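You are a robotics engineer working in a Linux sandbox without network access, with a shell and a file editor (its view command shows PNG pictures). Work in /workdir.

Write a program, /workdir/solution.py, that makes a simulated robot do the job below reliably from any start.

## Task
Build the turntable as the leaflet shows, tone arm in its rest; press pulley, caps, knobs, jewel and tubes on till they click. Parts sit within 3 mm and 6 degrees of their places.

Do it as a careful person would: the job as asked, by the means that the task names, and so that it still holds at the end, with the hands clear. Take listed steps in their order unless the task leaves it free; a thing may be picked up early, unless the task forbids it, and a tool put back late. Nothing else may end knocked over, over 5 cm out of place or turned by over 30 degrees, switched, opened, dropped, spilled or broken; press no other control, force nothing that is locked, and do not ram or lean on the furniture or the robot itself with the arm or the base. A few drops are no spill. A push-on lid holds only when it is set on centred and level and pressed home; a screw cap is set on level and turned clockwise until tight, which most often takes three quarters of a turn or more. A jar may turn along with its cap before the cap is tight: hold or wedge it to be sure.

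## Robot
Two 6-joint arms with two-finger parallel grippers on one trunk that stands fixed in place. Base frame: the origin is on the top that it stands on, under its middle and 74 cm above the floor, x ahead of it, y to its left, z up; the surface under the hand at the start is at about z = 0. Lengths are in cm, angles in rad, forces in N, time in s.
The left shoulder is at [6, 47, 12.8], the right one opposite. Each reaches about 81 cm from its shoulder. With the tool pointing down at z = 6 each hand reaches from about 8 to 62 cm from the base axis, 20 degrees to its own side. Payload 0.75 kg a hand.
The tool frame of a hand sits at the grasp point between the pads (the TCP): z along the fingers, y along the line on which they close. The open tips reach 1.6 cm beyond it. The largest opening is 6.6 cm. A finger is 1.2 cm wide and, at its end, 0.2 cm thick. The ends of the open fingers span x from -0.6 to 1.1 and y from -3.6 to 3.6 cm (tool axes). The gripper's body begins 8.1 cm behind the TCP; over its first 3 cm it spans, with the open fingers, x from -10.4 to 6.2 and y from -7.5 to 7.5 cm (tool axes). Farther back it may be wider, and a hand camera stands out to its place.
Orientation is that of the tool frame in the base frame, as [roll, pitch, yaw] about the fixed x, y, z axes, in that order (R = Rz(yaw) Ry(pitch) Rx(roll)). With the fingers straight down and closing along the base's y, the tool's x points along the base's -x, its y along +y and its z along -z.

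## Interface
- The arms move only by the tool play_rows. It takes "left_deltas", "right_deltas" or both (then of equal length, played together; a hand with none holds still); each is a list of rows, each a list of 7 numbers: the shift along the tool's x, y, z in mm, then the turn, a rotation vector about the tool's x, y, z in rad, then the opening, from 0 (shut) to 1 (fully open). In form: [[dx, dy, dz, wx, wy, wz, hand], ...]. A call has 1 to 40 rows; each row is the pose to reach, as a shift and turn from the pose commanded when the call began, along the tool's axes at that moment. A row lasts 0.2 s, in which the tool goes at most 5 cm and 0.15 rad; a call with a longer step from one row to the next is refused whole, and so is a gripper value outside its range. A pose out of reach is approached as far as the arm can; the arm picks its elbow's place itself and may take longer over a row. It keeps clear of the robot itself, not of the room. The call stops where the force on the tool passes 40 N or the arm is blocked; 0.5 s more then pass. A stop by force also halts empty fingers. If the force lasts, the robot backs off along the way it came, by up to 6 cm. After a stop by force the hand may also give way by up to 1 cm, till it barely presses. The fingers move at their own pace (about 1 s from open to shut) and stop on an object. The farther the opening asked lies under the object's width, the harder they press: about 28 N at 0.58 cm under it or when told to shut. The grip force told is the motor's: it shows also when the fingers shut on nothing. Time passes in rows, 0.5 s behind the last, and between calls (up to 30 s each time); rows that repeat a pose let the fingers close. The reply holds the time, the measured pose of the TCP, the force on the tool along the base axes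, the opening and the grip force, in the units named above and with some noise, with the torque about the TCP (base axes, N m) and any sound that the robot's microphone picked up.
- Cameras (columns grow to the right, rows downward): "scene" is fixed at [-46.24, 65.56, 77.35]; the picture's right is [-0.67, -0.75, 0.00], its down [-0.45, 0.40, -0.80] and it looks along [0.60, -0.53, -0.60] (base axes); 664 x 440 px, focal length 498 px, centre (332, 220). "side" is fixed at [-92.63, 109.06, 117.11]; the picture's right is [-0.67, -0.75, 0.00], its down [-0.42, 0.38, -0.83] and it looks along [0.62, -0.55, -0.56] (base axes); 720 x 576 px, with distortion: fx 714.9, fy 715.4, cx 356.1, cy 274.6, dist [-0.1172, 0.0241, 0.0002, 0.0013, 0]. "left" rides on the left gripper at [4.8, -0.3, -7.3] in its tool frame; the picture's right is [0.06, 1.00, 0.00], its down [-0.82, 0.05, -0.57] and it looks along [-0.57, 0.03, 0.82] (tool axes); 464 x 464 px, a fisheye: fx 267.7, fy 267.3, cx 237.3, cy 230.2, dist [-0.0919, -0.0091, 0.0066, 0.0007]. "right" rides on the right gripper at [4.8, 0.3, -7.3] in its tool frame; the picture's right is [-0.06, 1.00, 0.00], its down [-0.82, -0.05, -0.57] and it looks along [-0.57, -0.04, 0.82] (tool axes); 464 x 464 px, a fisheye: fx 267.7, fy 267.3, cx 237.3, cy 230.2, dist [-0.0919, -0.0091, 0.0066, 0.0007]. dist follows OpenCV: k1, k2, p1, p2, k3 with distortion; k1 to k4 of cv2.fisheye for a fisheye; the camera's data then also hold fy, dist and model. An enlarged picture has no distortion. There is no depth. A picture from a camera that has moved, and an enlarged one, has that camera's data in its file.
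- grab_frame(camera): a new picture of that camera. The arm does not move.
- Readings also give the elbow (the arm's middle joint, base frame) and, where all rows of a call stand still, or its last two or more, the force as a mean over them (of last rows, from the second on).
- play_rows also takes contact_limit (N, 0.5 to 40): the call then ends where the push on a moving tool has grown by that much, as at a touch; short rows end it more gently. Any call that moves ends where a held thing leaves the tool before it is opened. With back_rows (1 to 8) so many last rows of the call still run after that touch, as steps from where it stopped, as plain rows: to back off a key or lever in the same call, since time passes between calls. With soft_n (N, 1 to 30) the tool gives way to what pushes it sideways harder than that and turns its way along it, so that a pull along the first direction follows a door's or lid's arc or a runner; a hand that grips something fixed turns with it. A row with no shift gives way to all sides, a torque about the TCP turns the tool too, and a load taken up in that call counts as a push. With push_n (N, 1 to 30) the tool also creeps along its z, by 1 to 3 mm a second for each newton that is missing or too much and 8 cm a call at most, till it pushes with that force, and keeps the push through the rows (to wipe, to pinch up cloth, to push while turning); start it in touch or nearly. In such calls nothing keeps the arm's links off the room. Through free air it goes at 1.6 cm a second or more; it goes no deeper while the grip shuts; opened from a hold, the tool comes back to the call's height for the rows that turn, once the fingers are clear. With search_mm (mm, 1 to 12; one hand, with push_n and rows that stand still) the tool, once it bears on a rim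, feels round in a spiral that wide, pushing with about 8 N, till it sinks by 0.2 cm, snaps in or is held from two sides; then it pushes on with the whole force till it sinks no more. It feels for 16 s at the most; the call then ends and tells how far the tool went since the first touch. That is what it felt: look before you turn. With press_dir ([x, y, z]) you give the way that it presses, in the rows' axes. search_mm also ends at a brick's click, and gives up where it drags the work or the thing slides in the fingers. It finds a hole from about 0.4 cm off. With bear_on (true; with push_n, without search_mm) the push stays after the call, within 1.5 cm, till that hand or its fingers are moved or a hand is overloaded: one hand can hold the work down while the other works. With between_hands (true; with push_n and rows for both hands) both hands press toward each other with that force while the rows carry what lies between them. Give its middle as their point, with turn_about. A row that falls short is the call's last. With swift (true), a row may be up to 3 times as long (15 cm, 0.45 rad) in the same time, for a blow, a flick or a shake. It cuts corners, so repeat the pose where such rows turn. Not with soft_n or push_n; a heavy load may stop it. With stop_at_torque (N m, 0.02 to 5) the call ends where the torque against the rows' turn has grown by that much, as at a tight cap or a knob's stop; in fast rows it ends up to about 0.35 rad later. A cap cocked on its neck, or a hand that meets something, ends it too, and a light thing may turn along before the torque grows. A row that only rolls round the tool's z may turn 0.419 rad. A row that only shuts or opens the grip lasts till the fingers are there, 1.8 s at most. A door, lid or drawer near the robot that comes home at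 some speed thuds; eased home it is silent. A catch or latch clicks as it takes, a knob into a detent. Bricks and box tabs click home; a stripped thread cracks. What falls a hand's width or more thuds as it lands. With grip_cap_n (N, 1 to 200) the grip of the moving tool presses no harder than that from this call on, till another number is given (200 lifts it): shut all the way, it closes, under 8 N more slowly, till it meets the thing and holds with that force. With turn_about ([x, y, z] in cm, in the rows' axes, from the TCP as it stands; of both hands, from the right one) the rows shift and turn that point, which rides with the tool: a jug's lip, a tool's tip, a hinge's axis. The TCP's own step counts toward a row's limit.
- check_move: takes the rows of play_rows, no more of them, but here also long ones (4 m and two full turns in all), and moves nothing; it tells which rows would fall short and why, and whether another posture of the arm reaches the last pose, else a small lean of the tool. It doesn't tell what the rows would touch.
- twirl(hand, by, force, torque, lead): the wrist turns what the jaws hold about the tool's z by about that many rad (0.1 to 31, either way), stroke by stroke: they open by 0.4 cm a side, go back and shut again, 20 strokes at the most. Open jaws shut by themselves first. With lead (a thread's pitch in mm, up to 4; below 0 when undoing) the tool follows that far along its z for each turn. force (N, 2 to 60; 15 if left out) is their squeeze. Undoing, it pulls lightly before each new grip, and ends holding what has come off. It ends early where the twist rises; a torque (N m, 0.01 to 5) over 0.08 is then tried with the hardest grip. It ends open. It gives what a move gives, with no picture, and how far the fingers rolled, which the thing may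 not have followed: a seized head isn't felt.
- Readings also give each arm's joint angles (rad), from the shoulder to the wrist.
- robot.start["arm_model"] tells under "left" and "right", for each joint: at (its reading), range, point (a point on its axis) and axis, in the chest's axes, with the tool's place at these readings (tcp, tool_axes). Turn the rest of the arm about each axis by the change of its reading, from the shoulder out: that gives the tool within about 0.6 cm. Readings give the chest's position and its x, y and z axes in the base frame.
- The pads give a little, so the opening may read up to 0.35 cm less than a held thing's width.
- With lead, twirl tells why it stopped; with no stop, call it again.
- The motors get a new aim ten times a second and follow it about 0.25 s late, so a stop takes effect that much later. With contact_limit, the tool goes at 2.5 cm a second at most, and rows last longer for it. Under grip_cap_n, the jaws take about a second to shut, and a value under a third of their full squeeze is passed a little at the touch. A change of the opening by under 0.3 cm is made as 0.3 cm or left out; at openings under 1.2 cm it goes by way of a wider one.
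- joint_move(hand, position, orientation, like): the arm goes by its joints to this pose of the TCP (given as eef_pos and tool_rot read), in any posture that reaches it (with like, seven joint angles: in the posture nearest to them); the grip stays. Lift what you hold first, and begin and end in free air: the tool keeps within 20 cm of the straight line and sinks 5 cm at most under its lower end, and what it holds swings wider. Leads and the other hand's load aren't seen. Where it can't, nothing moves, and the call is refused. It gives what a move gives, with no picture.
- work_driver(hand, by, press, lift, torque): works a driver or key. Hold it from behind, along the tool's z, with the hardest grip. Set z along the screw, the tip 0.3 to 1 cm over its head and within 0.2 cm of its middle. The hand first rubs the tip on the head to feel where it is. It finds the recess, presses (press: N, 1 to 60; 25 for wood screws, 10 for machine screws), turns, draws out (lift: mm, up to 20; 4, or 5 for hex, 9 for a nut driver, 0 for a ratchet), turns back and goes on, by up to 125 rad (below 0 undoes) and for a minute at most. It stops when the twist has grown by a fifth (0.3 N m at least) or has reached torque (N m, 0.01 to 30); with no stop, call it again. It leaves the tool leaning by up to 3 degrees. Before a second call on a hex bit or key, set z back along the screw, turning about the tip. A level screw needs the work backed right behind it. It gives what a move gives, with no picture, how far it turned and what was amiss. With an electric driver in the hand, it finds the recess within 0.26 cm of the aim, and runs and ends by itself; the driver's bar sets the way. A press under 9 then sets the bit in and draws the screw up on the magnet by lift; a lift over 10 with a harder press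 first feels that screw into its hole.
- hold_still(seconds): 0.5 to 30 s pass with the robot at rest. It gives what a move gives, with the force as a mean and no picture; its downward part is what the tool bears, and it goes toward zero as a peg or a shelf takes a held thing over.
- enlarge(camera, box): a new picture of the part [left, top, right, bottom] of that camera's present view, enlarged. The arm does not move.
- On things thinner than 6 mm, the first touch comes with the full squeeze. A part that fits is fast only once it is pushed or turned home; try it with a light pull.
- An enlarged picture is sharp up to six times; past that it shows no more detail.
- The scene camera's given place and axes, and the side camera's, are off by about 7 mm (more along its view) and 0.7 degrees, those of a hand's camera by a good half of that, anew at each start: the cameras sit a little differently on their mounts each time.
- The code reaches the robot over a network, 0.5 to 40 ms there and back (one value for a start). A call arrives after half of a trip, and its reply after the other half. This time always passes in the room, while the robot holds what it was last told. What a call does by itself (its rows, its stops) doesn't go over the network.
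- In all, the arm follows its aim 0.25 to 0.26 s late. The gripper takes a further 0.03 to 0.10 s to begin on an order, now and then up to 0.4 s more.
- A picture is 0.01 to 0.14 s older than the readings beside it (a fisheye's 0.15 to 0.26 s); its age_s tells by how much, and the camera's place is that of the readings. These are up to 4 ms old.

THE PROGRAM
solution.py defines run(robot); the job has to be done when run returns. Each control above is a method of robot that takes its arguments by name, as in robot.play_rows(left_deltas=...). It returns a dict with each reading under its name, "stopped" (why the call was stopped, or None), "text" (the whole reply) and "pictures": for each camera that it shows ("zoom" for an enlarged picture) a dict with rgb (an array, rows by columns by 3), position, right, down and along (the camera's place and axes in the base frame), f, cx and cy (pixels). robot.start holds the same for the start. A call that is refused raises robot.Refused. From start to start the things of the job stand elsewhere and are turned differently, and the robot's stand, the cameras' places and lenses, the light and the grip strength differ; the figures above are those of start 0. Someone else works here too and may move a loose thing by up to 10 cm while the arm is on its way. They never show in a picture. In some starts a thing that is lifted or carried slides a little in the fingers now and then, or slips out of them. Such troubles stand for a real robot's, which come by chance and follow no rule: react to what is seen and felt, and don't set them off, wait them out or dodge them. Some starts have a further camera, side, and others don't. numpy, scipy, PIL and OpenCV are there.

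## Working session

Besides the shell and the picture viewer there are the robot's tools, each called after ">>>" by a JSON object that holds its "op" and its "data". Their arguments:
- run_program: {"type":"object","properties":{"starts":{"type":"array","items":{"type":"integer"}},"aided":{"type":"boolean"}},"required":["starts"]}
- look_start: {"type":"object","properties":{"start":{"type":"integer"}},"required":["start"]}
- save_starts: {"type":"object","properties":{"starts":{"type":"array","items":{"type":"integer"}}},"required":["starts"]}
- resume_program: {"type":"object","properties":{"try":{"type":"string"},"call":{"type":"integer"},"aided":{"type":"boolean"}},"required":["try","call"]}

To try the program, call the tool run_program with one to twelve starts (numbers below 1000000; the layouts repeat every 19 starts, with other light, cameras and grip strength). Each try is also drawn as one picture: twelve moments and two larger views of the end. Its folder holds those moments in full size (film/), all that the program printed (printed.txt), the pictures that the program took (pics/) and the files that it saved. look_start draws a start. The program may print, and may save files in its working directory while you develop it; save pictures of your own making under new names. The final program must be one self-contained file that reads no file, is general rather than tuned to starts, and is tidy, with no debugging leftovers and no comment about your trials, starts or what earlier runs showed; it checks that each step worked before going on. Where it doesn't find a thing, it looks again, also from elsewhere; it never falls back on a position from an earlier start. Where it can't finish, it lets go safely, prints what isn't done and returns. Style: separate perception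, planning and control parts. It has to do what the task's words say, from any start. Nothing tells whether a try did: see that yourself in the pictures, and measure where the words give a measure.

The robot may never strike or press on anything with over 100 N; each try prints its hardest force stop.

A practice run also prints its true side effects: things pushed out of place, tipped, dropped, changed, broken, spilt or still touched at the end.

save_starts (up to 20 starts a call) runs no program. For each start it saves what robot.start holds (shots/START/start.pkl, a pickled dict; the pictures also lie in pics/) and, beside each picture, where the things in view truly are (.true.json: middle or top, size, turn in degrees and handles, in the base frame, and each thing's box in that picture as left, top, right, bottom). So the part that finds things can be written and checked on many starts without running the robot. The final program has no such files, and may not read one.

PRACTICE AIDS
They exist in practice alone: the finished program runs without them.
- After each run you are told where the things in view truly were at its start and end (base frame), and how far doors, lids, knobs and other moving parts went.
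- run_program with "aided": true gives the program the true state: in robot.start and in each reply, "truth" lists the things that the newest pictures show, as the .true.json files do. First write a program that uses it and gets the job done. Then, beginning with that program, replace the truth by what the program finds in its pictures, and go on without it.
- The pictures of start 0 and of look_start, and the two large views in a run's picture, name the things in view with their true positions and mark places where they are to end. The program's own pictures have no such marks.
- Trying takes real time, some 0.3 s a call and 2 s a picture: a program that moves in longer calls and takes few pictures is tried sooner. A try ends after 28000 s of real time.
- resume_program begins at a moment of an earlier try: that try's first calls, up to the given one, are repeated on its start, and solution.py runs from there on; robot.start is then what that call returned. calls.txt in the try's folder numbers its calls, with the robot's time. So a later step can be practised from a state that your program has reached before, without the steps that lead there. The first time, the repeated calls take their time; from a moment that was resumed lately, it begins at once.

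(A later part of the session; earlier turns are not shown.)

```bash
cd /workdir && cat src/39_parts.py src/70_scout.py
```

```text
# =============================================================================
# Perception: telling the parts apart
# =============================================================================

def is_lying(T):
    return bool(abs(T[2, 2]) < 0.5)


def resting(kind, rotation, place):
    """The pose of a part so turned that rests on the level of `place`, with its middle above that point."""
    offset = rotation @ kind.centre
    return pose(place - [offset[0], offset[1], (kind.points @ rotation[2]).min()], rotation)


def settled(kind, T):
    """A sighted pose, levelled to the nearest way in which the part can rest."""
    rotation = T[:3, :3]
    lowest = math.atan2(-rotation[2, 1], -rotation[2, 0])
    spins = [rot_z(2 * math.pi * k / kind.turns) for k in range(kind.turns)] or [rot_z(lowest)]
    up = max((spin @ rest[2] for spin in spins for rest in kind.rests), key=lambda up: up @ rotation[2])
    rotation = turn_between(rotation @ up, UP) @ rotation
    if not kind.turns and abs(up[2]) < 0.9:
        rotation = rotation @ rot_z(lowest)
    return pose(apply(T, kind.centre) - rotation @ kind.centre, rotation)


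def postures(kind, tumbled):
    """The ways a part may lie: as it comes in the kit, or also as it may after a fall."""
    count = max(24, 12 * round(kind.extent / 1.7)) if kind.turns else 24
    headings = [rot_z(2 * math.pi * k / count) for k in range(count)]
    on_end = headings[:count // kind.turns if kind.turns else 1]
    rests = kind.rests if tumbled else [LYING if kind is TUBE else UPRIGHT]
    return [heading @ rest for rest in rests for heading in (on_end if abs(rest[2, 2]) > 0.9 else headings)]


@dataclass
class Sighting:
    part: Part
    edges: float       # how well the outline, the colours and the bare ground about it bear it out, each 0 to 1
    colours: float
    ground: float

    @property
    def score(self):
        return self.edges ** 0.5 * self.colours ** 0.3 * self.ground ** 0.2


class Closeup:
    """An enlarged part of a view, in which parts are looked for. `others` are solids that may hide them."""

    def __init__(self, view, picture, others):
        self.view, self.picture, self.screens = view, picture, view.screens(others)
        self.camera = view.camera
        self.hues = view.hues(picture)
        self._suits = {}
        self.free = 1 - self.covered([solid for solid in others if solid.slim])
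        self.over_deck = self.covered([solid for solid in others if not solid.slim])

    def covered(self, solids):
        """How far each pixel shows any of the solids, 0 to 1."""
        far = apply(self.camera, 90.0 * self.picture.grid(4))
        taken = hidden_by(solids, self.camera[:3, 3], far.reshape(-1, 3)).reshape(far.shape[:2])
        return cv2.resize(taken.astype(np.float32), tuple(self.picture.size))

    def unlike(self, paint):
        middle, spread = PAINTS[paint]
        return (((self.hues - np.float32(middle)) / np.float32(spread)) ** 2).sum(2)

    def suits(self, paint):
        """How well each pixel that shows no other part suits a paint, 0 to 1. The deck must not pass for orange."""
        if paint not in self._suits:
            self._suits[paint] = self.free / (1 + (self.unlike(paint) / 6) ** 2)
            if paint == "orange":
                self._suits[paint] *= 1 - self.over_deck * np.clip((self.unlike(paint) - self.unlike("wood") + 3) / 3, 0, 1)
        return self._suits[paint]

    def marks(self, kind, T):
        """The part's painted points that show when it is at T in the camera's frame, with their paints."""
        points, paints = kind.marks(is_lying(self.camera @ T))
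        shown = ~hidden_by(kind.solids, inverse(T)[:3, 3], points) & showing(self.picture, T, points, self.screens)
        return [(points[i], paints[i]) for i in np.flatnonzero(shown)]

    def lay(self, kind, rotation, through, level):
        """The pose of a part resting on `level` whose middle shows in line with the point `through`."""
        eye = self.camera[:3, 3]
        height = apply(resting(kind, rotation, UP * level), kind.centre)[2]
        place = plane_hits(eye, unit(through - eye), height)
        return resting(kind, rotation, np.array([place[0], place[1], level]))

    def try_out(self, kind, rotation, through, level, reach):
        """Slides one posture over the picture within `reach` cm. Returns the score and where it suits best."""
        T = inverse(self.camera) @ self.lay(kind, rotation, through, level)
        marks = [(point, self.suits(paint)) for point, paint in self.marks(kind, T)]
        score, T = sweep(self.picture, kind.solids, T, reach * self.picture.scale(T[:3, 3]), self.screens, 3, marks)
        return score, Part(kind, self.lay(kind, rotation, apply(self.camera @ T, kind.centre), level))

    def refine(self, part):
        """Fits a resting part closely and judges the fit. On the turntable it may be propped on something."""
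        kind, back = part.kind, inverse(self.camera)
        rise, slant = (0.25, 6.0) if part.level else (0.15, 0.7)
        prior = in_axes(back[:3, :3], firmness((0.6, 0.6, rise), (slant, slant, 8.0)))
        fit = fit_edges([self.picture], kind.solids, back @ part.pose, prior, self.screens, (12, 8, 5, 3, 2))
        whole = len(edges_in(self.picture, kind.solids, fit.pose)[0])
        in_picture = self.picture.shows(apply(fit.pose, kind.points)).mean() * fit.count / max(whole, 1)
        marks = self.marks(kind, fit.pose)
        colours = np.mean([self.value(self.suits(paint), apply(fit.pose, point)) for point, paint in marks] or [0.5])
        edges = fit.support * min(1.0, in_picture / 0.6) / (0.7 if kind.polished and is_lying(part.pose) else 1.0)
        return Sighting(Part(kind, settled(kind, self.camera @ fit.pose)), edges, float(colours),
                        self.ground_about(kind, fit.pose, part.level))

    def value(self, image, point):
        u, v = np.round(self.picture.project(point)).astype(int)
        return image[v, u]

    def ground_about(self, kind, T, level):
        """The share of bare ground in a ring round the part's outline."""
        outline = np.zeros(self.hues.shape[:2], np.uint8)
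        for solid in kind.solids:
            corners = self.picture.project(apply(T, solid.surface(0.4)))
            cv2.fillConvexPoly(outline, cv2.convexHull(corners.clip(-2000, 2000).astype(np.int32)), 1)
        away = cv2.distanceTransform(1 - outline, cv2.DIST_L2, 3) / self.picture.scale(T[:3, 3])
        ring = np.argwhere((away > 0.2) & (away < 0.45))[::7]
        points = plane_hits(self.camera[:3, 3], self.picture.rays(ring[:, ::-1]) @ self.camera[:3, :3].T, level + 0.1)
        v, u = ring[showing(self.picture, inverse(self.camera), points, self.screens)].T
        ground = self.suits("black") if level > DECK_HEIGHT + 3.5 else np.maximum(self.suits("table"), self.suits("wood"))
        return float(ground[v, u].mean()) if len(v) else 0.3

    def recognise(self, kinds, through, reach, level, fallen):
        """Sightings of parts of these kinds about the point `through`. The `fallen` kinds may lie in any posture."""
        sightings = []
        for tumbled in (False, True):
            group = [kind for kind in kinds if (kind in fallen) == tumbled]
            tries = [self.try_out(kind, rotation, through, level, reach)
                     for kind in group for rotation in postures(kind, tumbled)]
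            chosen, each = [], 7 if len(group) == 1 else 3
            for _, part in sorted(tries, key=lambda entry: -entry[0]):
                if len(chosen) < 7 and sum(other.kind is part.kind for other in chosen) < each:
                    chosen.append(part)
            sightings += map(self.refine, chosen)
        return sightings


@dataclass
class Spot:
    """Something in a view that is not bare table and not a known thing."""
    point: np.ndarray
    radius: float
    whole: bool        # it lies free of the picture's rim and of the known things


def unexplained_spots(view, world, others):
    """`others` are the solids that are known to stand about."""
    hits = view.table_hits(height=1.0)
    eye = view.camera[:3, 3]
    searched = view.clear & inside(hits, world.table, 2.5) & ~view.covered(others, 4)
    searched &= unit(eye - hits)[..., 2] > 0.55
    odd = cv2.morphologyEx((view.odd & searched).astype(np.uint8), cv2.MORPH_OPEN, disc(1))
    count, labels = cv2.connectedComponents(cv2.morphologyEx(odd, cv2.MORPH_CLOSE, disc(3)))
    rim, spots = widened(~searched, 2), []
    for label in range(1, count):
        patch = labels == label
        rays = unit(hits[patch] - eye)
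        middle = plane_hits(eye, unit(rays.mean(0)), 1.0)
        distance = np.linalg.norm(middle - eye)
        radius = np.linalg.norm(rays - unit(middle - eye), axis=1).max() * distance
        inner = cv2.distanceTransform((patch & ~rim).astype(np.uint8), cv2.DIST_L2, 3) * distance / view.picture.focal[0]
        if inner.max() > 0.45 and radius < 13:
            spots.append(Spot(middle, radius, not (patch & rim).any()))
    return spots


def absent_parts(view, world, scenery):
    """The loose parts in whose places the view shows bare table. `scenery(part)` gives all the other solids."""
    absent, eye = [], view.camera[:3, 3]
    for part in world.loose:
        points = apply(part.pose, part.kind.points[::3])[None]
        if (part.level == 0.0 and unit(eye - part.centre)[2] > 0.7 and view.sample(view.clear, points).min() > 0.9
                and view.sample(view.odd, points).mean() < 0.1 and not hidden_by(scenery(part), eye, points[0]).any()):
            absent.append(part)
    return absent


def sight_held(view, load):
    """Fits a held part, which may have slid down or swung in the fingers. Returns its pose in the tool, and the fit."""
    to_camera = inverse(view.model.camera)
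    prior = in_axes(to_camera[:3, :3], firmness((0.2, 0.08, 0.12), (1.0, 2.5, 1.0)))
    down = view.model.camera[:3, :3] @ view.camera[2, :3] * -1.0
    options = []
    for slide, swing in itertools.product((0.0, 0.35, 0.7), (0.0, 0.2, -0.2)):
        start = to_camera @ pose(PINCH + slide * down, rot_y(swing)) @ pose(-PINCH) @ load.pose
        fit = fit_edges([view.picture], load.kind.solids, start, prior, [view.hand], (8, 6, 4, 3, 2, 2))
        unlikely = 0.06 * bool(slide or swing) + 0.8 * np.linalg.norm((fit.pose - start)[:3, 3])
        options.append((fit.support - unlikely, fit))
    best = max(options, key=lambda option: option[0])[1]
    return view.model.camera @ best.pose, best


def showing_through(picture, solids, T, screens, cover):
    """How clearly those edges of `solids` at T show that the screen `cover` ought to hide, 0 to 1."""
    points, tangents = edges_in(picture, solids, T, screens, pitch=2.0, most=5000)
    covered = ~showing(picture, T, points, [cover])
    if covered.sum() < 4:
        return 0.0
    offsets, clarity = picture.find_edges(*picture.trace(apply(T, points[covered]), tangents[covered] @ T[:3, :3].T), 2)
    return float(np.mean(clarity * np.exp(-(offsets / 1.2) ** 2)))


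def sight_fitted(view, picture, world, seat):
    """Looks for a part on its seat. Returns its step from home in the base frame, or None if it is not there."""
    back = inverse(view.camera)
    others = PLINTH + [solid for other in world.filled if other is not seat for solid in other.solids]
    plinth = sight_seat(view, others, world.plinth, seat, [view.hand])[0]
    home, screens = plinth @ seat.pose, view.screens(moved(others, plinth))
    beneath = [solid for solid in others if solid.slim and math.dist(solid.centre[:2], seat.place) < 4.0]
    prior = in_axes(back[:3, :3], firmness((0.04, 0.04, 0.5), (2.0, 2.0, 3.0)))
    best, least = None, 0.17
    for height in np.arange(0.0, seat.mouth - seat.height + 0.4, 0.8):
        fit = fit_edges([picture], seat.kind.solids, back @ shifted(home, UP * height), prior, screens, (12, 8, 6, 4, 3, 2))
        score = fit.support - showing_through(picture, beneath, back @ plinth, screens, (seat.kind.solids, fit.pose))
        if score > least and fit.count > 15:
            best, least = difference(view.camera @ fit.pose, home), max(score + 0.1, 0.35)
    return best


# =============================================================================
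# Control: looking round
# =============================================================================

SURE, LIKELY = 0.5, 0.37     # the scores from which a sighting is believed: at once, or if a second one agrees


def believable(fit):
    return fit.support > 0.4 and fit.count > 150


class Scout:
    """Moves the cameras about to find the plinth, calibrate the arms and find the parts."""

    def __init__(self, rig):
        self.rig, self.world = rig, rig.world
        self.calibration = Calibration(rig.models)
        self.last_view = {}
        self.hints = []      # doubtful sightings, each with the camera's place

    def look_from(self, side, q):
        """The view from these joint angles, or None if the arm does not get there."""
        self.rig.arms[side].jaws = 1.0
        try:
            self.rig.travel(side, q)
        except Trouble as trouble:
            print(f"A viewpoint is left out: {trouble}")
            return None
        view = self.last_view[side] = self.rig.look(side)
        return view

    def find_plinth(self):
        """Looks over the middle of the table till the plinth shows. Returns that view and the fit."""
        for (x, y), side in itertools.product(((27, 0), (24, 12), (24, -12), (38, 0), (30, 25), (30, -25)), SIDES):
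            options = viewpoints(self.rig.obstacles(side), self.rig.models[side].camera, np.array([x, y, DECK_HEIGHT]),
                                 (40.0,), (0.4, 0.6, 0.2, 0.8), (0,))
            if view := next(filter(None, (self.look_from(side, q) for q in options)), None):
                fit = discover_plinth(view, self.world.turntable())
                if believable(fit):
                    self.world.plinth = on_table(view.camera @ fit.pose)
                    return view, fit
        raise Defeat("the plinth is not to be found")

    def check_plinth(self, view, screens):
        """Notes where the plinth now stands, if this view from high above shows it."""
        solids = self.world.turntable()
        fit = max(sight_plinth(view, solids, self.world.plinth, 11.0, screens), discover_plinth(view, solids),
                  key=lambda fit: fit.support)
        if believable(fit):
            self.world.plinth = on_table(view.camera @ fit.pose)

    def calibrate(self):
        """Looks at the plinth in several postures of each arm, and maps the table from the same views."""
        view, fit = self.find_plinth()
        views = [view]
        self.learn(view, fit)
        for side in sorted(SIDES, key=lambda side: side != view.side):
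            good = 0
            for view in filter(None, (self.look_from(side, q) for q in self.postures_to_calibrate(side))):
                views.append(view)
                if not good:
                    self.calibration.add_fingers(side, sight_fingers(view, [view.picture]))
                fit = sight_plinth(view, PLINTH, self.world.plinth, 2.0 if good > 1 else 6.0)
                if believable(fit):
                    self.learn(view, fit)
                    good += 1
                if good == 5:
                    break
            if good < 3:
                raise Defeat(f"the {side} camera does not make out the plinth")
        map_table(self.world, views)
        return views

    def learn(self, view, fit):
        self.calibration.add_plinth(view.side, view.read, fit)
        self.world.plinth = self.calibration.solve(self.world.plinth)

    def postures_to_calibrate(self, side):
        """Joint angles that show the plinth, each as unlike those before as can be."""
        options = viewpoints(self.rig.obstacles(side), self.rig.models[side].camera, self.world.plinth[:3, 3],
                             (26.0, 36.0), (0.0, 0.2, 0.4, 0.6, 0.8), (0, 75, -75, 150, -150))
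        options = sorted(options, key=lambda q: abs(q[5]) + q[1])
        return [options[i] for i in spread_out([q * [2, 2, 2, 1, 2, 0.6] for q in options], 9)]

    def search(self, wanted, coverage, looks, views=None):
        """Looks over the table till no part of the wanted kinds is missing. Returns whether that came about.
        If earlier `views` are given, the table is mapped further, too."""
        rig = self.rig
        for _ in range(looks):
            choice = coverage.best_view(self.last_view, {side: rig.obstacles(side) for side in SIDES},
                                        {side: rig.scenery(side) for side in SIDES})
            if view := choice and self.look_from(*choice):
                unknown = self.examine(view, tumbled=views is None or len(coverage.tried) > 8)
                coverage.strike(view, self.in_view(view), unknown)
                if views is not None:
                    views.append(view)
                    map_table(self.world, views)
                self.follow_hints()
            if not set(wanted) & set(self.world.missing()):
                return True
        return False

    def survey(self):
        """Calibrates the arms and finds the parts of the kit."""
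        views = self.calibrate()
        self.search(KINDS, Coverage(self.world), 24, views)

    def find_again(self, kind, about):
        """Looks for a part that was last known near `about`: nearby first, then on the deck, then everywhere."""
        coverage = Coverage(self.world, about)
        over_deck = self.world.beyond_deck(about) < 0.0
        return (self.search([kind], coverage, 1 if over_deck else 2) or self.search_deck(kind, about, 0)
                or self.search([kind], coverage, 8) or self.search_deck(kind, about, 1)
                or self.search([kind], Coverage(self.world), 16) or self.search_deck(kind, about, 2))

    def views_of(self, point, distance, first=0):
        """Yields views of a point from above, each from another side than those before."""
        rig = self.rig
        options = [(side, q) for side in SIDES for q in viewpoints(
            rig.obstacles(side), rig.models[side].camera, point, (distance,), (0.0, 0.3, 0.6), (0, 90, -90))]
        options.sort(key=lambda option: posture_cost(option[1]) + (option[0] != rig.working))
        eyes = [(tool_pose(side, q) @ rig.models[side].camera)[:3, 3] for side, q in options]
        return filter(None, (self.look_from(*options[i]) for i in spread_out(eyes, 5)[first:]))

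    def close_looks(self, part):
        """Yields views of a part's place from three sides, each with an enlarged picture of it."""
        for view in itertools.islice(self.views_of(part.centre, 20.0), 3):
            yield view, self.rig.zoom(view, part.centre, part.kind.extent + 2.0)

    def follow_hints(self):
        """Looks closely wherever a missing part has been glimpsed."""
        for _, part in list(self.hints):
            if part.kind in self.world.missing() and self.world.has_room_for(part):
                for view, picture in itertools.islice(self.close_looks(part), 2):
                    closeup = Closeup(view, picture, self.in_view(view))
                    alike = [kind for kind in KINDS if abs(kind.extent - part.kind.extent) < 0.6]
                    if self.believe(view, closeup.recognise(alike, part.centre, 1.5, part.level, [part.kind])):
                        break
        self.hints = []

    def search_deck(self, kind, about, choice):
        """Goes over the deck and the platter piece by piece. Returns whether the part is found."""
        tiles = apply(self.world.plinth, self.world.tiles())
        while len(tiles):
            first = tiles[np.argmin(np.linalg.norm(tiles - about, axis=1))]
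            near = np.linalg.norm(tiles - first, axis=1) < 13.0
            group, tiles = tiles[near], tiles[~near]
            if view := next(self.views_of(group.mean(0), 30.0, choice), None):
                sightings = []
                for tile in group:
                    closeup = Closeup(view, self.rig.zoom(view, tile, 5.0 + kind.extent), self.in_view(view))
                    sightings += closeup.recognise([kind], tile, 5.0, tile[2], [kind])
                self.believe(view, sightings)
                self.follow_hints()
            if kind not in self.world.missing():
                return True
        return False

    def in_view(self, view, without=None):
        return self.rig.scenery(view.side, without) + arm_links(view.side, view.model.true_joints(view.read))[:2]

    def examine(self, view, tumbled):
        """Enlarges what the view shows besides the known things. Returns the spots that remain unknown."""
        for part in absent_parts(view, self.world, lambda part: self.in_view(view, part)):
            self.world.loose.remove(part)
        unknown = []
        while True:
            spots = [spot for spot in unexplained_spots(view, self.world, self.in_view(view))
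                     if all(np.linalg.norm(spot.point - other.point) > 1.0 for other in unknown)]
            worthwhile = [spot for spot in spots if unit(view.camera[:3, 3] - spot.point)[2] > 0.72]
            if not worthwhile or not self.world.missing():
                return unknown + spots
            spot = min(worthwhile, key=lambda spot: (not spot.whole, np.linalg.norm(spot.point - view.camera[:3, 3])))
            if not self.identify(view, spot, tumbled):
                unknown.append(spot)

    def identify(self, view, spot, tumbled):
        closeup = Closeup(view, self.rig.zoom(view, spot.point, spot.radius + 2.5), self.in_view(view))
        kinds = [kind for kind in KINDS if kind.extent < 2.2 * spot.radius + (1.0 if spot.whole else 2.5)]
        fallen = self.world.missing() if tumbled else []
        return self.believe(view, closeup.recognise(kinds, spot.point, min(spot.radius + 1.0, 5.0), 0.0, fallen))

    def believe(self, view, sightings):
        """Enters the best sighting if it is sure, or agrees with a hint from elsewhere; else it may become a hint.
        Returns whether that told anything new."""
        possible = [each for each in sightings if each.score > LIKELY and self.world.has_room_for(each.part)]
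        if not possible:
            return False
        best, eye = max(possible, key=lambda sighting: sighting.score), view.camera[:3, 3]
        if best.score > SURE or any(math.dist(eye, other) > 6.0 and best.part.matches(hint) for other, hint in self.hints):
            return self.world.take_note(best.part)
        self.hints.append((eye, best.part))
        return False
```

```bash
cd /workdir && cat src/80_fitter.py src/90_run.py src/22_room.py
```

```text
# =============================================================================
# Control: taking the parts and fitting them
# =============================================================================

RECOGNISED = 0.42        # the score from which a part is believed to be where it was expected
OUTLINED = 0.15          # the least that its edges bear it out, whatever it mirrors
HOME = 0.25              # a part that is nearer than this to its home is down
PUSHES = (6.0, 12.0, 17.0, 22.0, 26.0, 29.0, 32.0, 35.0, 38.0, 41.0)     # N; a push fit is tried with each in turn
FIRM = 32.0              # N, as measured; more than any push fit takes
AIM_OFFSETS = [(0, 0, 0)] * 3 + [(0.12, 0, 0), (-0.12, 0, 0), (0, 0.12, 0), (0, -0.12, 0)]


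class Fitter:
    """Brings the parts to their seats one at a time, and checks each step."""

    def __init__(self, rig, scout):
        self.rig, self.scout, self.world = rig, scout, rig.world
        self.move = None            # the move under way
        self.in_doubt = None        # a part that may no longer be where it was last known to be
        self.doubted = []           # parts that have not looked right from just above
        self.firm_presses = 0       # with which the part now due has been tried in vain
        self.poke_shift = {}        # by arm: where to press that part, from its middle

    def fit(self, seat):
        failures = collections.Counter()
        self.firm_presses, self.poke_shift = 0, {side: np.zeros(3) for side in SIDES}
        for _ in range(24):
            try:
                self.empty_hand()
                if seat in self.world.filled:
                    self.poke(seat, failures)
                else:
                    self.carry_out(self.choose(seat, failures))
                if self.world.is_done(seat) or self.firm_presses >= 8:
                    return
            except Trouble as trouble:
                print(f"{seat.kind.name}: {trouble}; trying again")
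                failures[self.move and self.move.grip] += 1
        raise Defeat(f"the {seat.kind.name} could not be fitted")

    def choose(self, seat, failures):
        """The next move towards filling a seat. Missing parts are looked for first."""
        if self.in_doubt is not None:
            self.scout.find_again(self.in_doubt.kind, self.in_doubt.centre)
            self.in_doubt = None
        if not any(part.kind is seat.kind for part in self.world.loose):
            self.scout.find_again(seat.kind, self.world.plinth[:3, 3])
        move = next_move(self.world, seat, self.rig.in_reach, failures)
        if move is None:
            missing = seat.kind in self.world.missing()
            raise Defeat(f"the {seat.kind.name} " + ("is not to be found" if missing else "cannot be reached"))
        return move

    def carry_out(self, move):
        self.move = move
        if self.pick(move):
            self.insert(move) if move.seat else self.put_down(move, move.place)
        self.move = None

    def empty_hand(self):
        """Leaves the hand empty and in free air, if a move has been broken off."""
        if self.move is None:
            return
        arm = self.rig.arms[self.move.grip.side]
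        if arm.holds:
            self.put_down(self.move, self.move.pick)
        else:
            if arm.load:
                self.in_doubt = Part(arm.load.kind, arm.pose @ arm.load.pose)
            arm.set_jaws(self.move.grip.opening)
            arm.reach(raised(arm.side, arm.pose, arm.pose[2, 3] + 4.0), free=False)
        self.move = None

    def pick(self, move):
        """Looks at the part from just above, and takes it if it lies as was planned for."""
        part, side, kind = move.part, move.grip.side, move.part.kind
        arm = self.rig.use(side)
        arm.jaws = move.grip.opening / FULL_OPENING
        rise = apply(part.pose, kind.points)[:, 2].max() - apply(move.pick, PINCH)[2] + 2.2
        self.rig.travel(side, joints_for(side, raised(side, move.pick, move.pick[2, 3] + rise)))
        view = self.rig.look(side)
        closeup = Closeup(view, view.picture, self.scout.in_view(view, part))
        sighting = closeup.refine(closeup.try_out(kind, part.pose[:3, :3], part.centre, part.level, 1.5)[1])
        self.world.loose.remove(part)
        self.in_doubt = part
        found_again = sighting.edges > OUTLINED and any(map(part.matches, self.doubted))
        if sighting.score < RECOGNISED and not found_again:
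            self.doubted.append(part)
            return False
        held = inverse(move.pick) @ part.pose
        goal = sighting.part.pose @ inverse(held)
        gap = self.rig.obstacles(side).gap(joints_for(side, goal), bare_hull(arm.opening))
        if np.linalg.norm(sighting.part.centre - part.centre) > 1.0 or gap < 0.1:
            self.world.loose.append(sighting.part)
            self.in_doubt = None
            return False
        move.pick = goal
        arm.reach(*[raised(side, goal, goal[2, 3] + height) for height in (rise - 1.0, 1.0, 0.0)], speed=1.5)
        arm.settle(goal, 0.12, 0.1)
        if arm.pose[2, 3] > goal[2, 3] + 0.4:
            raise Trouble("the fingers came down on something")
        actual = inverse(arm.pose) @ sighting.part.pose
        arm.grasp(Part(kind, shifted(actual, (held - actual)[:3, 3] * [0, 1, 0])), move.grip.hold.width)
        self.in_doubt = None
        return True

    def look_at_load(self, arm):
        """Learns how the part sits in the fingers. Returns the view."""
        view = self.rig.look(arm.side)
        held, fit = sight_held(view, arm.load)
        if fit.support > 0.25:
            arm.load.pose = held
        return view

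    def put_down(self, move, tool):
        """Sets the held part down where it would rest with the tool at this pose."""
        arm, kind = self.rig.arms[move.grip.side], move.part.kind
        level = Part(kind, tool @ inverse(move.grip.tool(kind))).level
        self.rig.travel(arm.side, joints_for(arm.side, shifted(tool, 1.5 * UP)))
        self.look_at_load(arm)
        part = Part(kind, settled(kind, tool @ arm.load.pose))
        part.pose = resting(kind, part.pose[:3, :3], np.array([*part.centre[:2], level]))
        way = Approach(part.pose, arm.load, arm.pose)
        arm.reach(way.tool(0.5), speed=0.8)
        for depth in (0.0, 0.15):
            if way.height(arm.pose) > 0.03:
                arm.reach(way.tool(-depth), speed=0.4, free=False)
        self.world.loose.append(Part(kind, settled(kind, way.home)))
        self.let_go(arm)

    def let_go(self, arm):
        """Opens the fingers and draws them up clear of the part."""
        top = apply(arm.pose @ arm.load.pose, arm.load.kind.points)[:, 2].max()
        arm.set_jaws(min(arm.load_width + 0.8, FULL_OPENING))
        arm.reach(raised(arm.side, arm.pose, arm.pose[2, 3] + top - apply(arm.pose, PINCH)[2] + 2.5), free=False)

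    def insert(self, move):
        arm, seat = self.rig.arms[move.grip.side], move.seat
        depth = seat.mouth - seat.height
        hover = raised(arm.side, move.place, move.place[2, 3] + depth + 1.2)
        self.rig.travel(arm.side, joints_for(arm.side, hover))
        self.rig.listen()
        self.firm_presses = 0
        for offset in AIM_OFFSETS:
            plinth = self.sight_plinth_at(self.look_at_load(arm), seat)
            way = Approach(shifted(plinth @ seat.pose, offset), arm.load, arm.pose)
            arm.reach(way.tool(depth + 0.4), speed=0.8)
            arm.settle(way.tool(depth + 0.4), 0.06, 0.2)
            if self.slide_down(arm, way, depth, HOME + 0.2 * seat.clicks):
                break
            arm.relax()
            arm.reach(raised(arm.side, arm.pose, hover[2, 3]), hover, speed=1.0, free=False)
        else:
            raise Trouble("it does not go onto its seat")
        pushes = PUSHES[1:5] if seat.kind is TUBE else PUSHES[:3] if seat.clicks else (4.0,)
        self.press_home(arm, way.tool(0.0), way.held[:3, 3], pushes)
        self.world.filled.append(seat)
        self.let_go(arm)
        self.check_fitted(seat, self.rig.look(arm.side))

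    def sight_plinth_at(self, view, seat):
        """The plinth's pose as it shows about a seat."""
        arm = self.rig.arms[view.side]
        screens = [view.hand, (arm.load.solids if arm.load else [], inverse(arm.model.camera))]
        plinth, fit = sight_seat(view, self.world.turntable(), self.world.plinth, seat, screens)
        if fit.support < 0.3 or np.linalg.norm((plinth @ seat.pose - self.world.plinth @ seat.pose)[:2, 3]) > 1.3:
            arm.reach(raised(arm.side, arm.pose, 26.0))
            self.scout.check_plinth(self.rig.look(arm.side), screens)
            raise Trouble("the plinth is not where it was")
        return plinth

    def slide_down(self, arm, way, depth, near):
        """Lowers the part step by step, and jiggles it if it sticks once it has begun to enter.
        Returns whether it came `near` its home."""
        stuck = 0
        while (height := way.height(arm.pose)) > near:
            entered, on_chamfer = height < depth - 0.35, height < depth - 0.15
            if stuck > (3 if entered else 2 if on_chamfer else 1):
                return False
            if stuck:
                arm.press(way.tool(height - 0.1), way.foot(arm.pose), 2.0 + 2.0 * stuck, wiggle=1.5 * on_chamfer)
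            else:
                step = min(height, 1.2 if entered else height - depth + 0.55)
                arm.reach(way.tool(height - step), speed=0.8 if entered else 0.25, free=False)
            if np.linalg.norm((way.foot(arm.pose) - way.home[:3, 3])[:2]) > 0.6:
                return False
            gained = height - way.height(arm.pose)
            stuck = 0 if gained > (0.25 if stuck else max(step - 0.25, 0.1)) else stuck + 1
        return True

    def press_home(self, arm, tool, point, pushes):
        """Pushes down at a point of the tool's frame, harder and harder till there is a click, the tool sinks
        past where it should end, or the push is firm. Returns whether it came to a firm push, and the point's drift."""
        try:
            for push in pushes:
                sunk = tool[2, 3] - arm.pose[2, 3]
                if self.rig.clicked or sunk > 0.6 or (push > 20.0 and arm.force > FIRM):
                    break
                arm.press(shifted(tool, -sunk * UP), apply(arm.pose, point), push)
        except Trouble:
            if arm.aim_known:
                raise
            return True, np.zeros(3)
        firm, drift = arm.force > FIRM, (apply(arm.pose, point) - apply(tool, point)) * [1, 1, 0]
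        arm.relax()
        return firm, drift

    def poke(self, seat, failures):
        """Presses a fitted part home with the shut fingertips. As a push off its middle cocks it, the next one
        is aimed against the way in which this one drifts."""
        part = Part(seat.kind, self.world.plinth @ seat.pose)
        choice = Planner(self.world, part, self.rig.in_reach, failures).best_poke()
        if choice is None:
            raise Defeat(f"the {seat.kind.name} cannot be pressed on")
        poke, poised = choice
        failures[poke] += 1
        arm = self.rig.use(poke.side)
        arm.jaws = 0.0
        self.rig.travel(arm.side, joints_for(arm.side, raised(arm.side, poised, poised[2, 3] + 1.0)))
        plinth = self.sight_plinth_at(self.rig.look(arm.side), seat)
        poised = shifted(plinth @ inverse(self.world.plinth) @ poised, self.poke_shift[arm.side])
        arm.reach(poised, speed=0.6)
        arm.settle(poised, 0.06, 0.15)
        touching = shifted(poised, -poke.POISE * UP)
        arm.reach(touching, speed=0.3, free=False)
        firm, drift = self.press_home(arm, touching, np.array([TIP_X, 0.0, TIP_Z]), PUSHES)
        self.poke_shift[arm.side] = np.clip(self.poke_shift[arm.side] - 0.1 * unit(drift), -0.25, 0.25)
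        arm.reach(raised(arm.side, arm.pose, poised[2, 3] + 2.0), speed=1.0, free=False)
        self.check_fitted(seat)
        self.firm_presses += firm

    def check_fitted(self, seat, view=None):
        """Makes sure that a part is home: by its click, or else by sight, in case of doubt from several sides.
        If it is not, it counts as loose again."""
        if seat.clicks and self.rig.clicked:
            self.world.clicked.append(seat)
            return
        home, found = Part(seat.kind, self.world.plinth @ seat.pose), None
        for view, picture in itertools.chain([(view, view.picture)] if view else [], self.scout.close_looks(home)):
            step = sight_fitted(view, picture, self.world, seat)
            if step is not None and step[2] < 0.55 and np.linalg.norm(step[3:]) < min(0.1, 0.6 / seat.kind.extent):
                return
            found = found if step is None else step
        self.world.vacate(seat)
        if found is None:
            self.in_doubt = home
        else:
            self.world.loose.append(Part(seat.kind, nudged(home.pose, found)))
        raise Trouble("it is not in its place")

    def stand_down(self):
        """Sets down whatever is still held, and parks the working arm."""
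        for _ in range(3):
            try:
                self.empty_hand()
                return self.rig.use(None)
            except Trouble as trouble:
                print(f"While clearing the hands: {trouble}")


def run(robot):
    world = World()
    rig = Rig(robot, world)
    scout = Scout(rig)
    fitter = Fitter(rig, scout)
    try:
        rig.begin()
        scout.survey()
        for seat in STEPS:
            fitter.fit(seat)
    except (Trouble, Defeat) as trouble:
        print(f"Stopped: {trouble}.")
    fitter.stand_down()
    undone = [seat.kind.name + " (on, but not heard to click)" * (seat in world.filled)
              for seat in STEPS if not world.is_done(seat)]
    print("Not done: " + ", ".join(undone) if undone else "The turntable is built.")
# =============================================================================
# The room: what else stands on the table, and where everything is
# =============================================================================

MAST = [Lathe([(5.0, 0.0), (5.0, 4.8), (3.8, 4.8), (3.8, 9.5)]), rod((0, 0, 8), (-19, 0, 60), 2.6)]
LEAFLET_STAND = Block([(x, y, z) for y in (-21.2, 21.2) for x, z in ((0, 0), (0, 0.5), (14.9, 26.3), (19.5, 0))])
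UNSEEN_STAND = Block([(x, y, z) for y in (-45.0, 45.0) for x, z in ((45, 0), (60, 26.3), (65, 0))])
TABLE_AREA = ((-10.0, 76.0), (-86.0, 86.0))     # the table lies within this
SAFE_AREA = ((-4.0, 66.0), (-56.0, 68.0))      # and no wall stands within this


def arm_base(side):
    x, y, _ = SHOULDER[side]
    return [post(x, y, [(7.5, 0.0), (7.5, 7.5), (5.5, 7.5), (5.5, 15.5)]), box((x - 20, x), (y - 7, y + 7), (0, 6))]


def base_margin(side, points):
    """How far these points of a hand stay outside the space that the robot keeps free about that arm's base."""
    radii = np.interp(points[:, 2], [0, 3, 6, 9, 12, 15, 18, 24], [9.4, 10.8, 12.0, 9.6, 7.3, 8.2, 8.6, 4.5])
    return (np.linalg.norm((points - SHOULDER[side])[:, :2], axis=1) - radii).min()


BASE_PLATES = [post(x, y, [(10.9, -1.0), (10.9, 0.6)]) for x, y, _ in SHOULDER.values()]


def arm_links(side, q):
    shoulder, elbow, wrist = joint_frames(side, q)[1][1:4]
    knee = shoulder + 30.0 * rot_z(q[0]) @ rot_y(q[1])[:, 2]
    return [rod(shoulder, knee, 3.8), rod(knee - 0.5 * (elbow - knee), elbow, 3.8), rod(elbow, wrist, 3.8)]


def whole_arm(side, q):
    return arm_links(side, q) + moved(fingers(FULL_OPENING) + HAND_BODY, tool_pose(side, q))


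@dataclass(eq=False)
class Part:
    kind: Kind
    pose: np.ndarray
    can_wait: bool = False      # it is in the way of nothing, and will still be in reach when it is due

    @property
    def solids(self):
        return moved(self.kind.solids, self.pose)

    @property
    def centre(self):
        return apply(self.pose, self.kind.centre)

    @property
    def level(self):
        """The height of what it rests on."""
        lowest = apply(self.pose, self.kind.points)[:, 2].min()
        return next((level for level in (0.0, DECK_HEIGHT) if abs(lowest - level) < 0.6), lowest)

    def matches(self, other):
        """Whether this is the same part in the same place."""
        return self.kind is other.kind and math.dist(self.centre, other.centre) < 0.7


class World:
    """What is known of the table and the things on it."""

    def __init__(self):
        self.plinth = None
        self.stand = UNSEEN_STAND
        self.table = SAFE_AREA
        self.loose = []      # parts that lie about
        self.filled = []     # seats that have their part
        self.clicked = []    # seats whose part has been heard to click

    def is_done(self, seat):
        return seat in self.filled and (seat in self.clicked or not seat.clicks)

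    def vacate(self, seat):
        self.filled = [other for other in self.filled if other is not seat]
        self.clicked = [other for other in self.clicked if other is not seat]

    def furniture(self):
        return [self.stand, *MAST, *arm_base("left"), *arm_base("right")]

    def turntable(self):
        """The plinth with the parts fitted so far, in the plinth's frame."""
        return PLINTH + [solid for seat in self.filled for solid in seat.solids]

    def things(self, without=None):
        """The turntable and the loose parts, in the base frame."""
        solids = [] if self.plinth is None else moved(self.turntable(), self.plinth)
        return solids + [solid for part in self.loose if part is not without for solid in part.solids]

    def beyond_deck(self, points):
        """How far points lie outside the deck, seen from above."""
        return (np.abs(apply(inverse(self.plinth), points)[..., :2]) - DECK_CORNER).max(-1)

    def outward(self, point):
        """The level direction from the nearest point of the deck to a point beside it."""
        local = apply(inverse(self.plinth), point)[:2]
        return self.plinth[:3, :2] @ unit(local - np.clip(local, -DECK_CORNER, DECK_CORNER))

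    def tiles(self):
        """Points in the plinth's frame, one within 5 cm of each place where a part may come to lie on the turntable."""
        tiles = [(x, y, 0.0) for x in (-12.6, -4.2, 4.2, 12.6) for y in (-7.2, 0.0, 7.2)]
        if any(seat.kind is PLATTER for seat in self.filled):
            tiles += [(SPINDLE[0] + x, SPINDLE[1] + y, 4.2) for x in (-4.5, 4.5) for y in (-4.5, 4.5)]
        return np.array(tiles)

    def has_room_for(self, part):
        """Whether the part can be there without cutting into what is known."""
        return all(solid.distance(apply(part.pose, part.kind.points)).min() > -0.45 for solid in self.things())

    def missing(self):
        """The kinds of the parts that are neither fitted nor known to lie somewhere, one entry a part."""
        kinds = [seat.kind for seat in STEPS if seat not in self.filled]
        for part in self.loose:
            if part.kind in kinds:
                kinds.remove(part.kind)
        return kinds

    def when_due(self, kind, tidied):
        """This world as it will be when the last part of a kind is due, and that part's seat.
        Unless `tidied`, the parts that are fitted by then also still lie about."""
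        later = copy.copy(self)
        seat = [seat for seat in STEPS if seat.kind is kind][-1]
        later.filled = STEPS[:STEPS.index(seat)]
        later.loose = [part for part in self.loose if not tidied or KINDS.index(part.kind) >= KINDS.index(kind)]
        return later, seat

    def take_note(self, part):
        """Enters a sighted part. Returns whether that told anything new."""
        for known in self.loose:
            if known.kind is part.kind and np.linalg.norm(known.centre - part.centre) < 1.8:
                known.pose = part.pose
                return False
        if part.kind not in self.missing():
            return False
        self.loose.append(part)
        return True
```

```bash
cd /workdir && cat dev/fall.py dev/fallshow.py dev/fallpic.py dev/rl.py dev/drops.py dev/dr.py dev/res.py dev/build.sh; grep -n "shrunk" -r src dev
```

```text
# fall.py run starts.. : best sighting in each zoom of the searches after drops, labelled by truth -> /tmp/fall_S.pkl
import sys; A=list(map(int,sys.argv[1:])); sys.argv=sys.argv[:1]
exec(open('/workdir/dev/rl.py').read()); cv2.setNumThreads(1)
def label(C,n,p):
    T=[t for c in C[max(n-12,0):n+1] for t in c.get('truth',[]) if p.kind.name in t['name']]
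    T=[t for t in T if math.dist(t['centre'],p.centre)<1.3]
    return 'false' if not T else 'true' if abs(T[-1]['tilt']-np.degrees(np.arccos(p.pose[2,2].clip(-1,1))))<25 else 'posture'
if __name__=='__main__' and A:
  for s in A[1:]:
    C=pickle.load(open(f'/workdir/runs/{A[0]:03d}_start{s}/calls.pkl','rb')); out=[]; per=collections.Counter()
    for l in load_log(A[0],s):
        if l['what']!='zoom' or l['step'] is None or C[l['n']-1]['phase'] not in('search','search_deck'): continue
        kind=STEPS[l['step']].kind; per[l['step']]+=1
        if per[l['step']]>28: continue
        c,W=mkclose(l)
        if kind not in W.missing(): continue
        tile=abs(l['radius']-5-kind.extent)<1e-6; level=l['point'][2] if tile else 0.0 if l['point'][2]<4 else DECK_HEIGHT
        S=[x for x in c.recognise([kind],l['point'],5.0 if tile else min(l['radius']-1.5,5),level,[kind]) if W.has_room_for(x.part)]
        S.sort(key=lambda x:-x.score)
        if S: out.append((s,l['n'],kind.name,round(level),[(label(C,l['n'],x.part),round(x.part.pose[2,2],1),x.edges,x.colours,x.ground,x.score,x.part.pose) for x in S]))
    pickle.dump(out,open(f'/tmp/fall_{s}.pkl','wb'))
import pickle,glob,collections
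D=collections.defaultdict(list)
for f in glob.glob('/tmp/fall_*.pkl'):
    for s,n,k,lv,S in pickle.load(open(f,'rb')):
        b=S[0]; riv=max([x[5] for x in S if x[6][:3,2]@b[6][:3,2]<0.8],default=0)
        if b[0]!='false' or (b[5]>0.37 and (lv or k not in('knob','tube'))): D[b[0],lv>0].append((b[5],f'{s}:{n} {k[:9]} {b[1]:.0f} e{b[2]:.2f} c{b[3]:.2f} g{b[4]:.1f} ={b[5]:.2f}/{riv:.2f}'))
for k,v in sorted(D.items()): print(k,len(v),' | '.join(x[1] for x in sorted(v,reverse=k[0]!='true')[:12]))
import sys; A=sys.argv[1:]; sys.argv=sys.argv[:1]
exec(open('/workdir/dev/rl.py').read())
ims=[]; Ls={}
for a in A[1:]:
    s,n=map(int,a.split(':'))
    if s not in Ls: Ls[s]=load_log(int(A[0]),s)
    l=[l for l in Ls[s] if l['n']==n and l['what']=='zoom'][0]; c,W=mkclose(l); e=[e for e in pickle.load(open(f'/tmp/fall_{s}.pkl','rb')) if e[1]==n][0]; k=KN[e[2]]
    b=([x for x in e[4] if x[0]=='true']+e[4])[0]; im=overlay(c,[Part(k,b[6])],300,k.extent*1.25); cv2.putText(im,f'{a} {b[0]} {b[2]:.2f}',(3,14),0,0.5,(0,255,255),1); ims.append(im)
sheet(ims,5)
exec(open('/workdir/dev/sv.py').read())
import os
KN={k.name:k for k in KINDS}
def load_log(run,s): return pickle.load(open(f'/workdir/runs/{run:03d}_start{s}/log.pkl','rb'))
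def mkworld(d):
    W=World(); W.plinth=d['plinth']; W.stand=Block(d['stand']); W.table=d['table']; W.loose=[Part(KN[n],p) for n,p in d['loose']]; W.filled=[STEPS[i] for i in d['filled']]; return W
_vc={}
def mkview(l):
    d=l['view']
    if len(_vc)>20: _vc.clear()
    if id(d) not in _vc:
        m=ArmModel(d['h'],d['nominal']); _vc[id(d)]=(d,View(m,d['q'],d['op'],load_pic(d['c'])))
    v=_vc[id(d)][1]; v.model.set(l['errors']); return v
def scenery(v,W,without=None):
    o=SIDES[v.side=='left']; return W.furniture()+BASE_PLATES+W.things(without)+whole_arm(o,parking(o))+arm_links(v.side,v.model.true_joints(v.read))[:2]
def mkclose(l):
    v=mkview(l); W=mkworld(l['world']); p=load_pic(l['zoom']); f=float(os.environ.get('FINE',36))/p.scale(apply(inverse(v.camera),l['point']))
    if f<1: d=shrunk(dict(l['zoom'],rgb=p.rgb),f); p=Picture(d); p.rgb=d['rgb']
    return Closeup(v,p,scenery(v,W)),W
def tdist(s,name,c):
    L=[np.array(t['centre'])-c for t in truths.load(s%19) if name in t['name']]
    return min(L,key=np.linalg.norm) if L else None
def overlay(c,parts,size=400,crop=None):
    im=np.clip(c.picture.rgb[...,::-1],0,255).astype(np.uint8); back=inverse(c.camera); x0=y0=0; w=im.shape[1]
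    if crop:
        loc=apply(back,parts[0].centre); m=c.picture.project(loc); w=int(min(2*crop*c.picture.scale(loc),im.shape[0])); x0,y0=np.clip(m-w/2,0,im.shape[0]-w).astype(int); im=im[y0:y0+w,x0:x0+w]
    k=size/w; im=cv2.resize(im,(size,size),interpolation=cv2.INTER_CUBIC)
    for p,col in zip(parts,[(0,0,255),(255,0,0),(0,255,255)]*9):
        pts=edges_in(c.picture,p.kind.solids,back@p.pose,c.screens,pitch=7/k)[0]
        for u in (c.picture.project(apply(back@p.pose,pts))+0.5-[x0,y0])*k: cv2.circle(im,tuple(u.astype(int).tolist()),1,col,-1)
    return im
def crop(l,point,r,size=250,text=''):
    v=mkview(l); pic=load_pic(l['zoom']) if l['what']=='zoom' else v.picture; loc=apply(inverse(v.camera),point); m=pic.project(loc); w=max(int(2*r*pic.scale(loc)),8)
    im=cv2.resize(cv2.getRectSubPix(np.clip(pic.rgb[...,::-1],0,255).astype(np.uint8).copy(),(w,w),tuple(map(float,m))),(size,size),interpolation=cv2.INTER_CUBIC)
    cv2.putText(im,text or str(l['n']),(3,14),0,0.5,(0,255,255),1); return im
def sheet(ims,n,path='/tmp/a.png'):
    ims=ims+[ims[0]*0]*(-len(ims)%n); cv2.imwrite(path,np.vstack([np.hstack(ims[i:i+n]) for i in range(0,len(ims),n)]))

# drops each part (of the steps in DEV['drop']) once on its way; goes on after a defeat
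DEV.setdefault('drop',set(range(20))); DEV.setdefault('seed',0)
@hook(Arm,'rows_to')
def _(old,self,aims,jaws):
    rows=old(self,aims,jaws)
    if DEV.get('step') in DEV['drop'] and DEV.get('phase') in('insert','put_down') and self.load and len(rows)>12:
        DEV['drop'].discard(DEV['step']); R=np.random.default_rng([DEV['seed'],DEV['step'],int(abs(self.model.errors[0])*1e4)])
        k=int(R.integers(3,7) if R.random()<0.5 else R.integers(5,len(rows)-6)); DEV['aim']=aims[k+3]
        rows=[r[:6]+[jaws if i<k else 1.0] for i,r in enumerate(rows[:k+4])]; say('  DROP row',k,'of',len(aims),tool_pose(self.side,aims[k+1])[:3,3].round())
    return rows
@hook(Arm,'play')
def _(old,self,aims):
    try: old(self,aims)
    finally:
        if 'aim' in DEV: self.aim=DEV.pop('aim').copy(); CALLS[-1]['aim2']=self.aim.copy()
@hook(Rig,'look')
def _(old,self,side):
    if len(CALLS)>DEV.get('cap',1e9): raise Defeat('dev call cap')
    return old(self,side)
@hook(Fitter,'fit')
def _(old,self,seat):
    DEV['cap']=len(CALLS)+DEV.get('most',220)
    try: old(self,seat)
    except Defeat as e:
        if 'dev stop' in str(e): raise
        say('  DEFEAT',e); DEV['cap']=1e9; self.stand_down(); self.in_doubt=None
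        if STEPS.index(seat) in(0,3,14,17,18): raise
# dr.py run [starts] : one line per step of a drop run
import sys,glob,re
for f in sorted(glob.glob(f'/workdir/runs/{int(sys.argv[1]):03d}_start*/dev.txt')):
    if sys.argv[2:] and f.split('start')[1].split('/')[0] not in sys.argv[2:]: continue
    print('==',f.split('/')[-2]); out=[]
    for l in open(f):
        l=l.rstrip()
        if m:=re.match(r'(\d+) (.*) call (\d+)',l): out.append([f'{m[1]} {m[2]} @{m[3]}:'])
        elif not out: continue
        elif 'DROP' in l: out[-1].append('DROP'+l[l.index('['):].replace('.0','').replace(' ',''))
        elif m:=re.match(r' move (.*?) ?(left|right) (\S+) (\S+) (\S+) (\S+) (\[.*\])',l): out[-1].append(f"{m[1]}{m[2][0]}{m[4]}{m[5]}{'>'*(m[6]=='relay')}"+(str([round(x) for x in eval(m[7])]).replace(' ','') if any('DROP' in o or '!' in o for o in out[-1]) else ''))
        elif m:=re.match(r' search find_again (.*) -> (.*) calls (\d+)',l): out[-1].append(f"S{m[3]}{'x'*(m[1]==m[2])}")
        elif 'trying again' in l and 'not hold' not in l: out[-1].append('!'+l.split(': ')[1].split(';')[0][-22:])
        elif 'trying again' in l and not out[-1][-1].startswith('DROP'): out[-1].append('!lost')
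        elif 'DEFEAT' in l or 'Traceback' in l or 'Stopped' in l: out[-1].append(l.strip())
    for o in out:
        if len(o)>2: print(' '.join(o)[:330])
# res.py run start step [until] [call=N] : builds solution.py that resumes at the beginning of that step,
# or (call=N) at the look numbered N within it with the world as logged then; prints the call number
import sys,pickle,base64,zlib,os
opt=dict(a.split('=') for a in sys.argv if '=' in a); A=[int(a) for a in sys.argv[1:] if '=' not in a]
run,s,step=A[:3]; D=f'/workdir/runs/{run:03d}_start{s}/'; L=pickle.load(open(D+'log.pkl','rb'))
l=[l for l in L if l['what']=='step' and l['step']==step][0]; S=dict(l['state'],n=l['n'])
if 'call' in opt:
    n=S['n']=int(opt['call']); C=pickle.load(open(D+'calls.pkl','rb'))[:n]; S['world']=[l for l in L if l['n']<=n][-1]['world']; S['unclicked']=[step]
    for c in C[l['n']:]:
        if 'aim2' in c: S['arms'][c['side']].update(aim=c['aim2'],jaws=c['op']/6.6); S['working']=c['side']
open('/tmp/resume.py','w').write("RESUME=%r\n"%base64.b64encode(zlib.compress(pickle.dumps(S))).decode()+(f"DEV['until']={A[3]}\n" if len(A)>3 else ''))
os.system('/workdir/dev/build.sh dev/hooks.py /tmp/resume.py '+opt.get('extra','')); print(f'{run:03d}_start{s}',S['n'])
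#!/bin/bash
# build.sh [extra files...] : concatenates src (and extras) into solution.py
cd /workdir; cat src/*.py "$@" > solution.py; python3 -c "import ast;ast.parse(open('solution.py').read())"
src/30_picture.py:15:def shrunk(data, factor):
dev/rl.py:18:    if f<1: d=shrunk(dict(l['zoom'],rgb=p.rgb),f); p=Picture(d); p.rgb=d['rgb']
```

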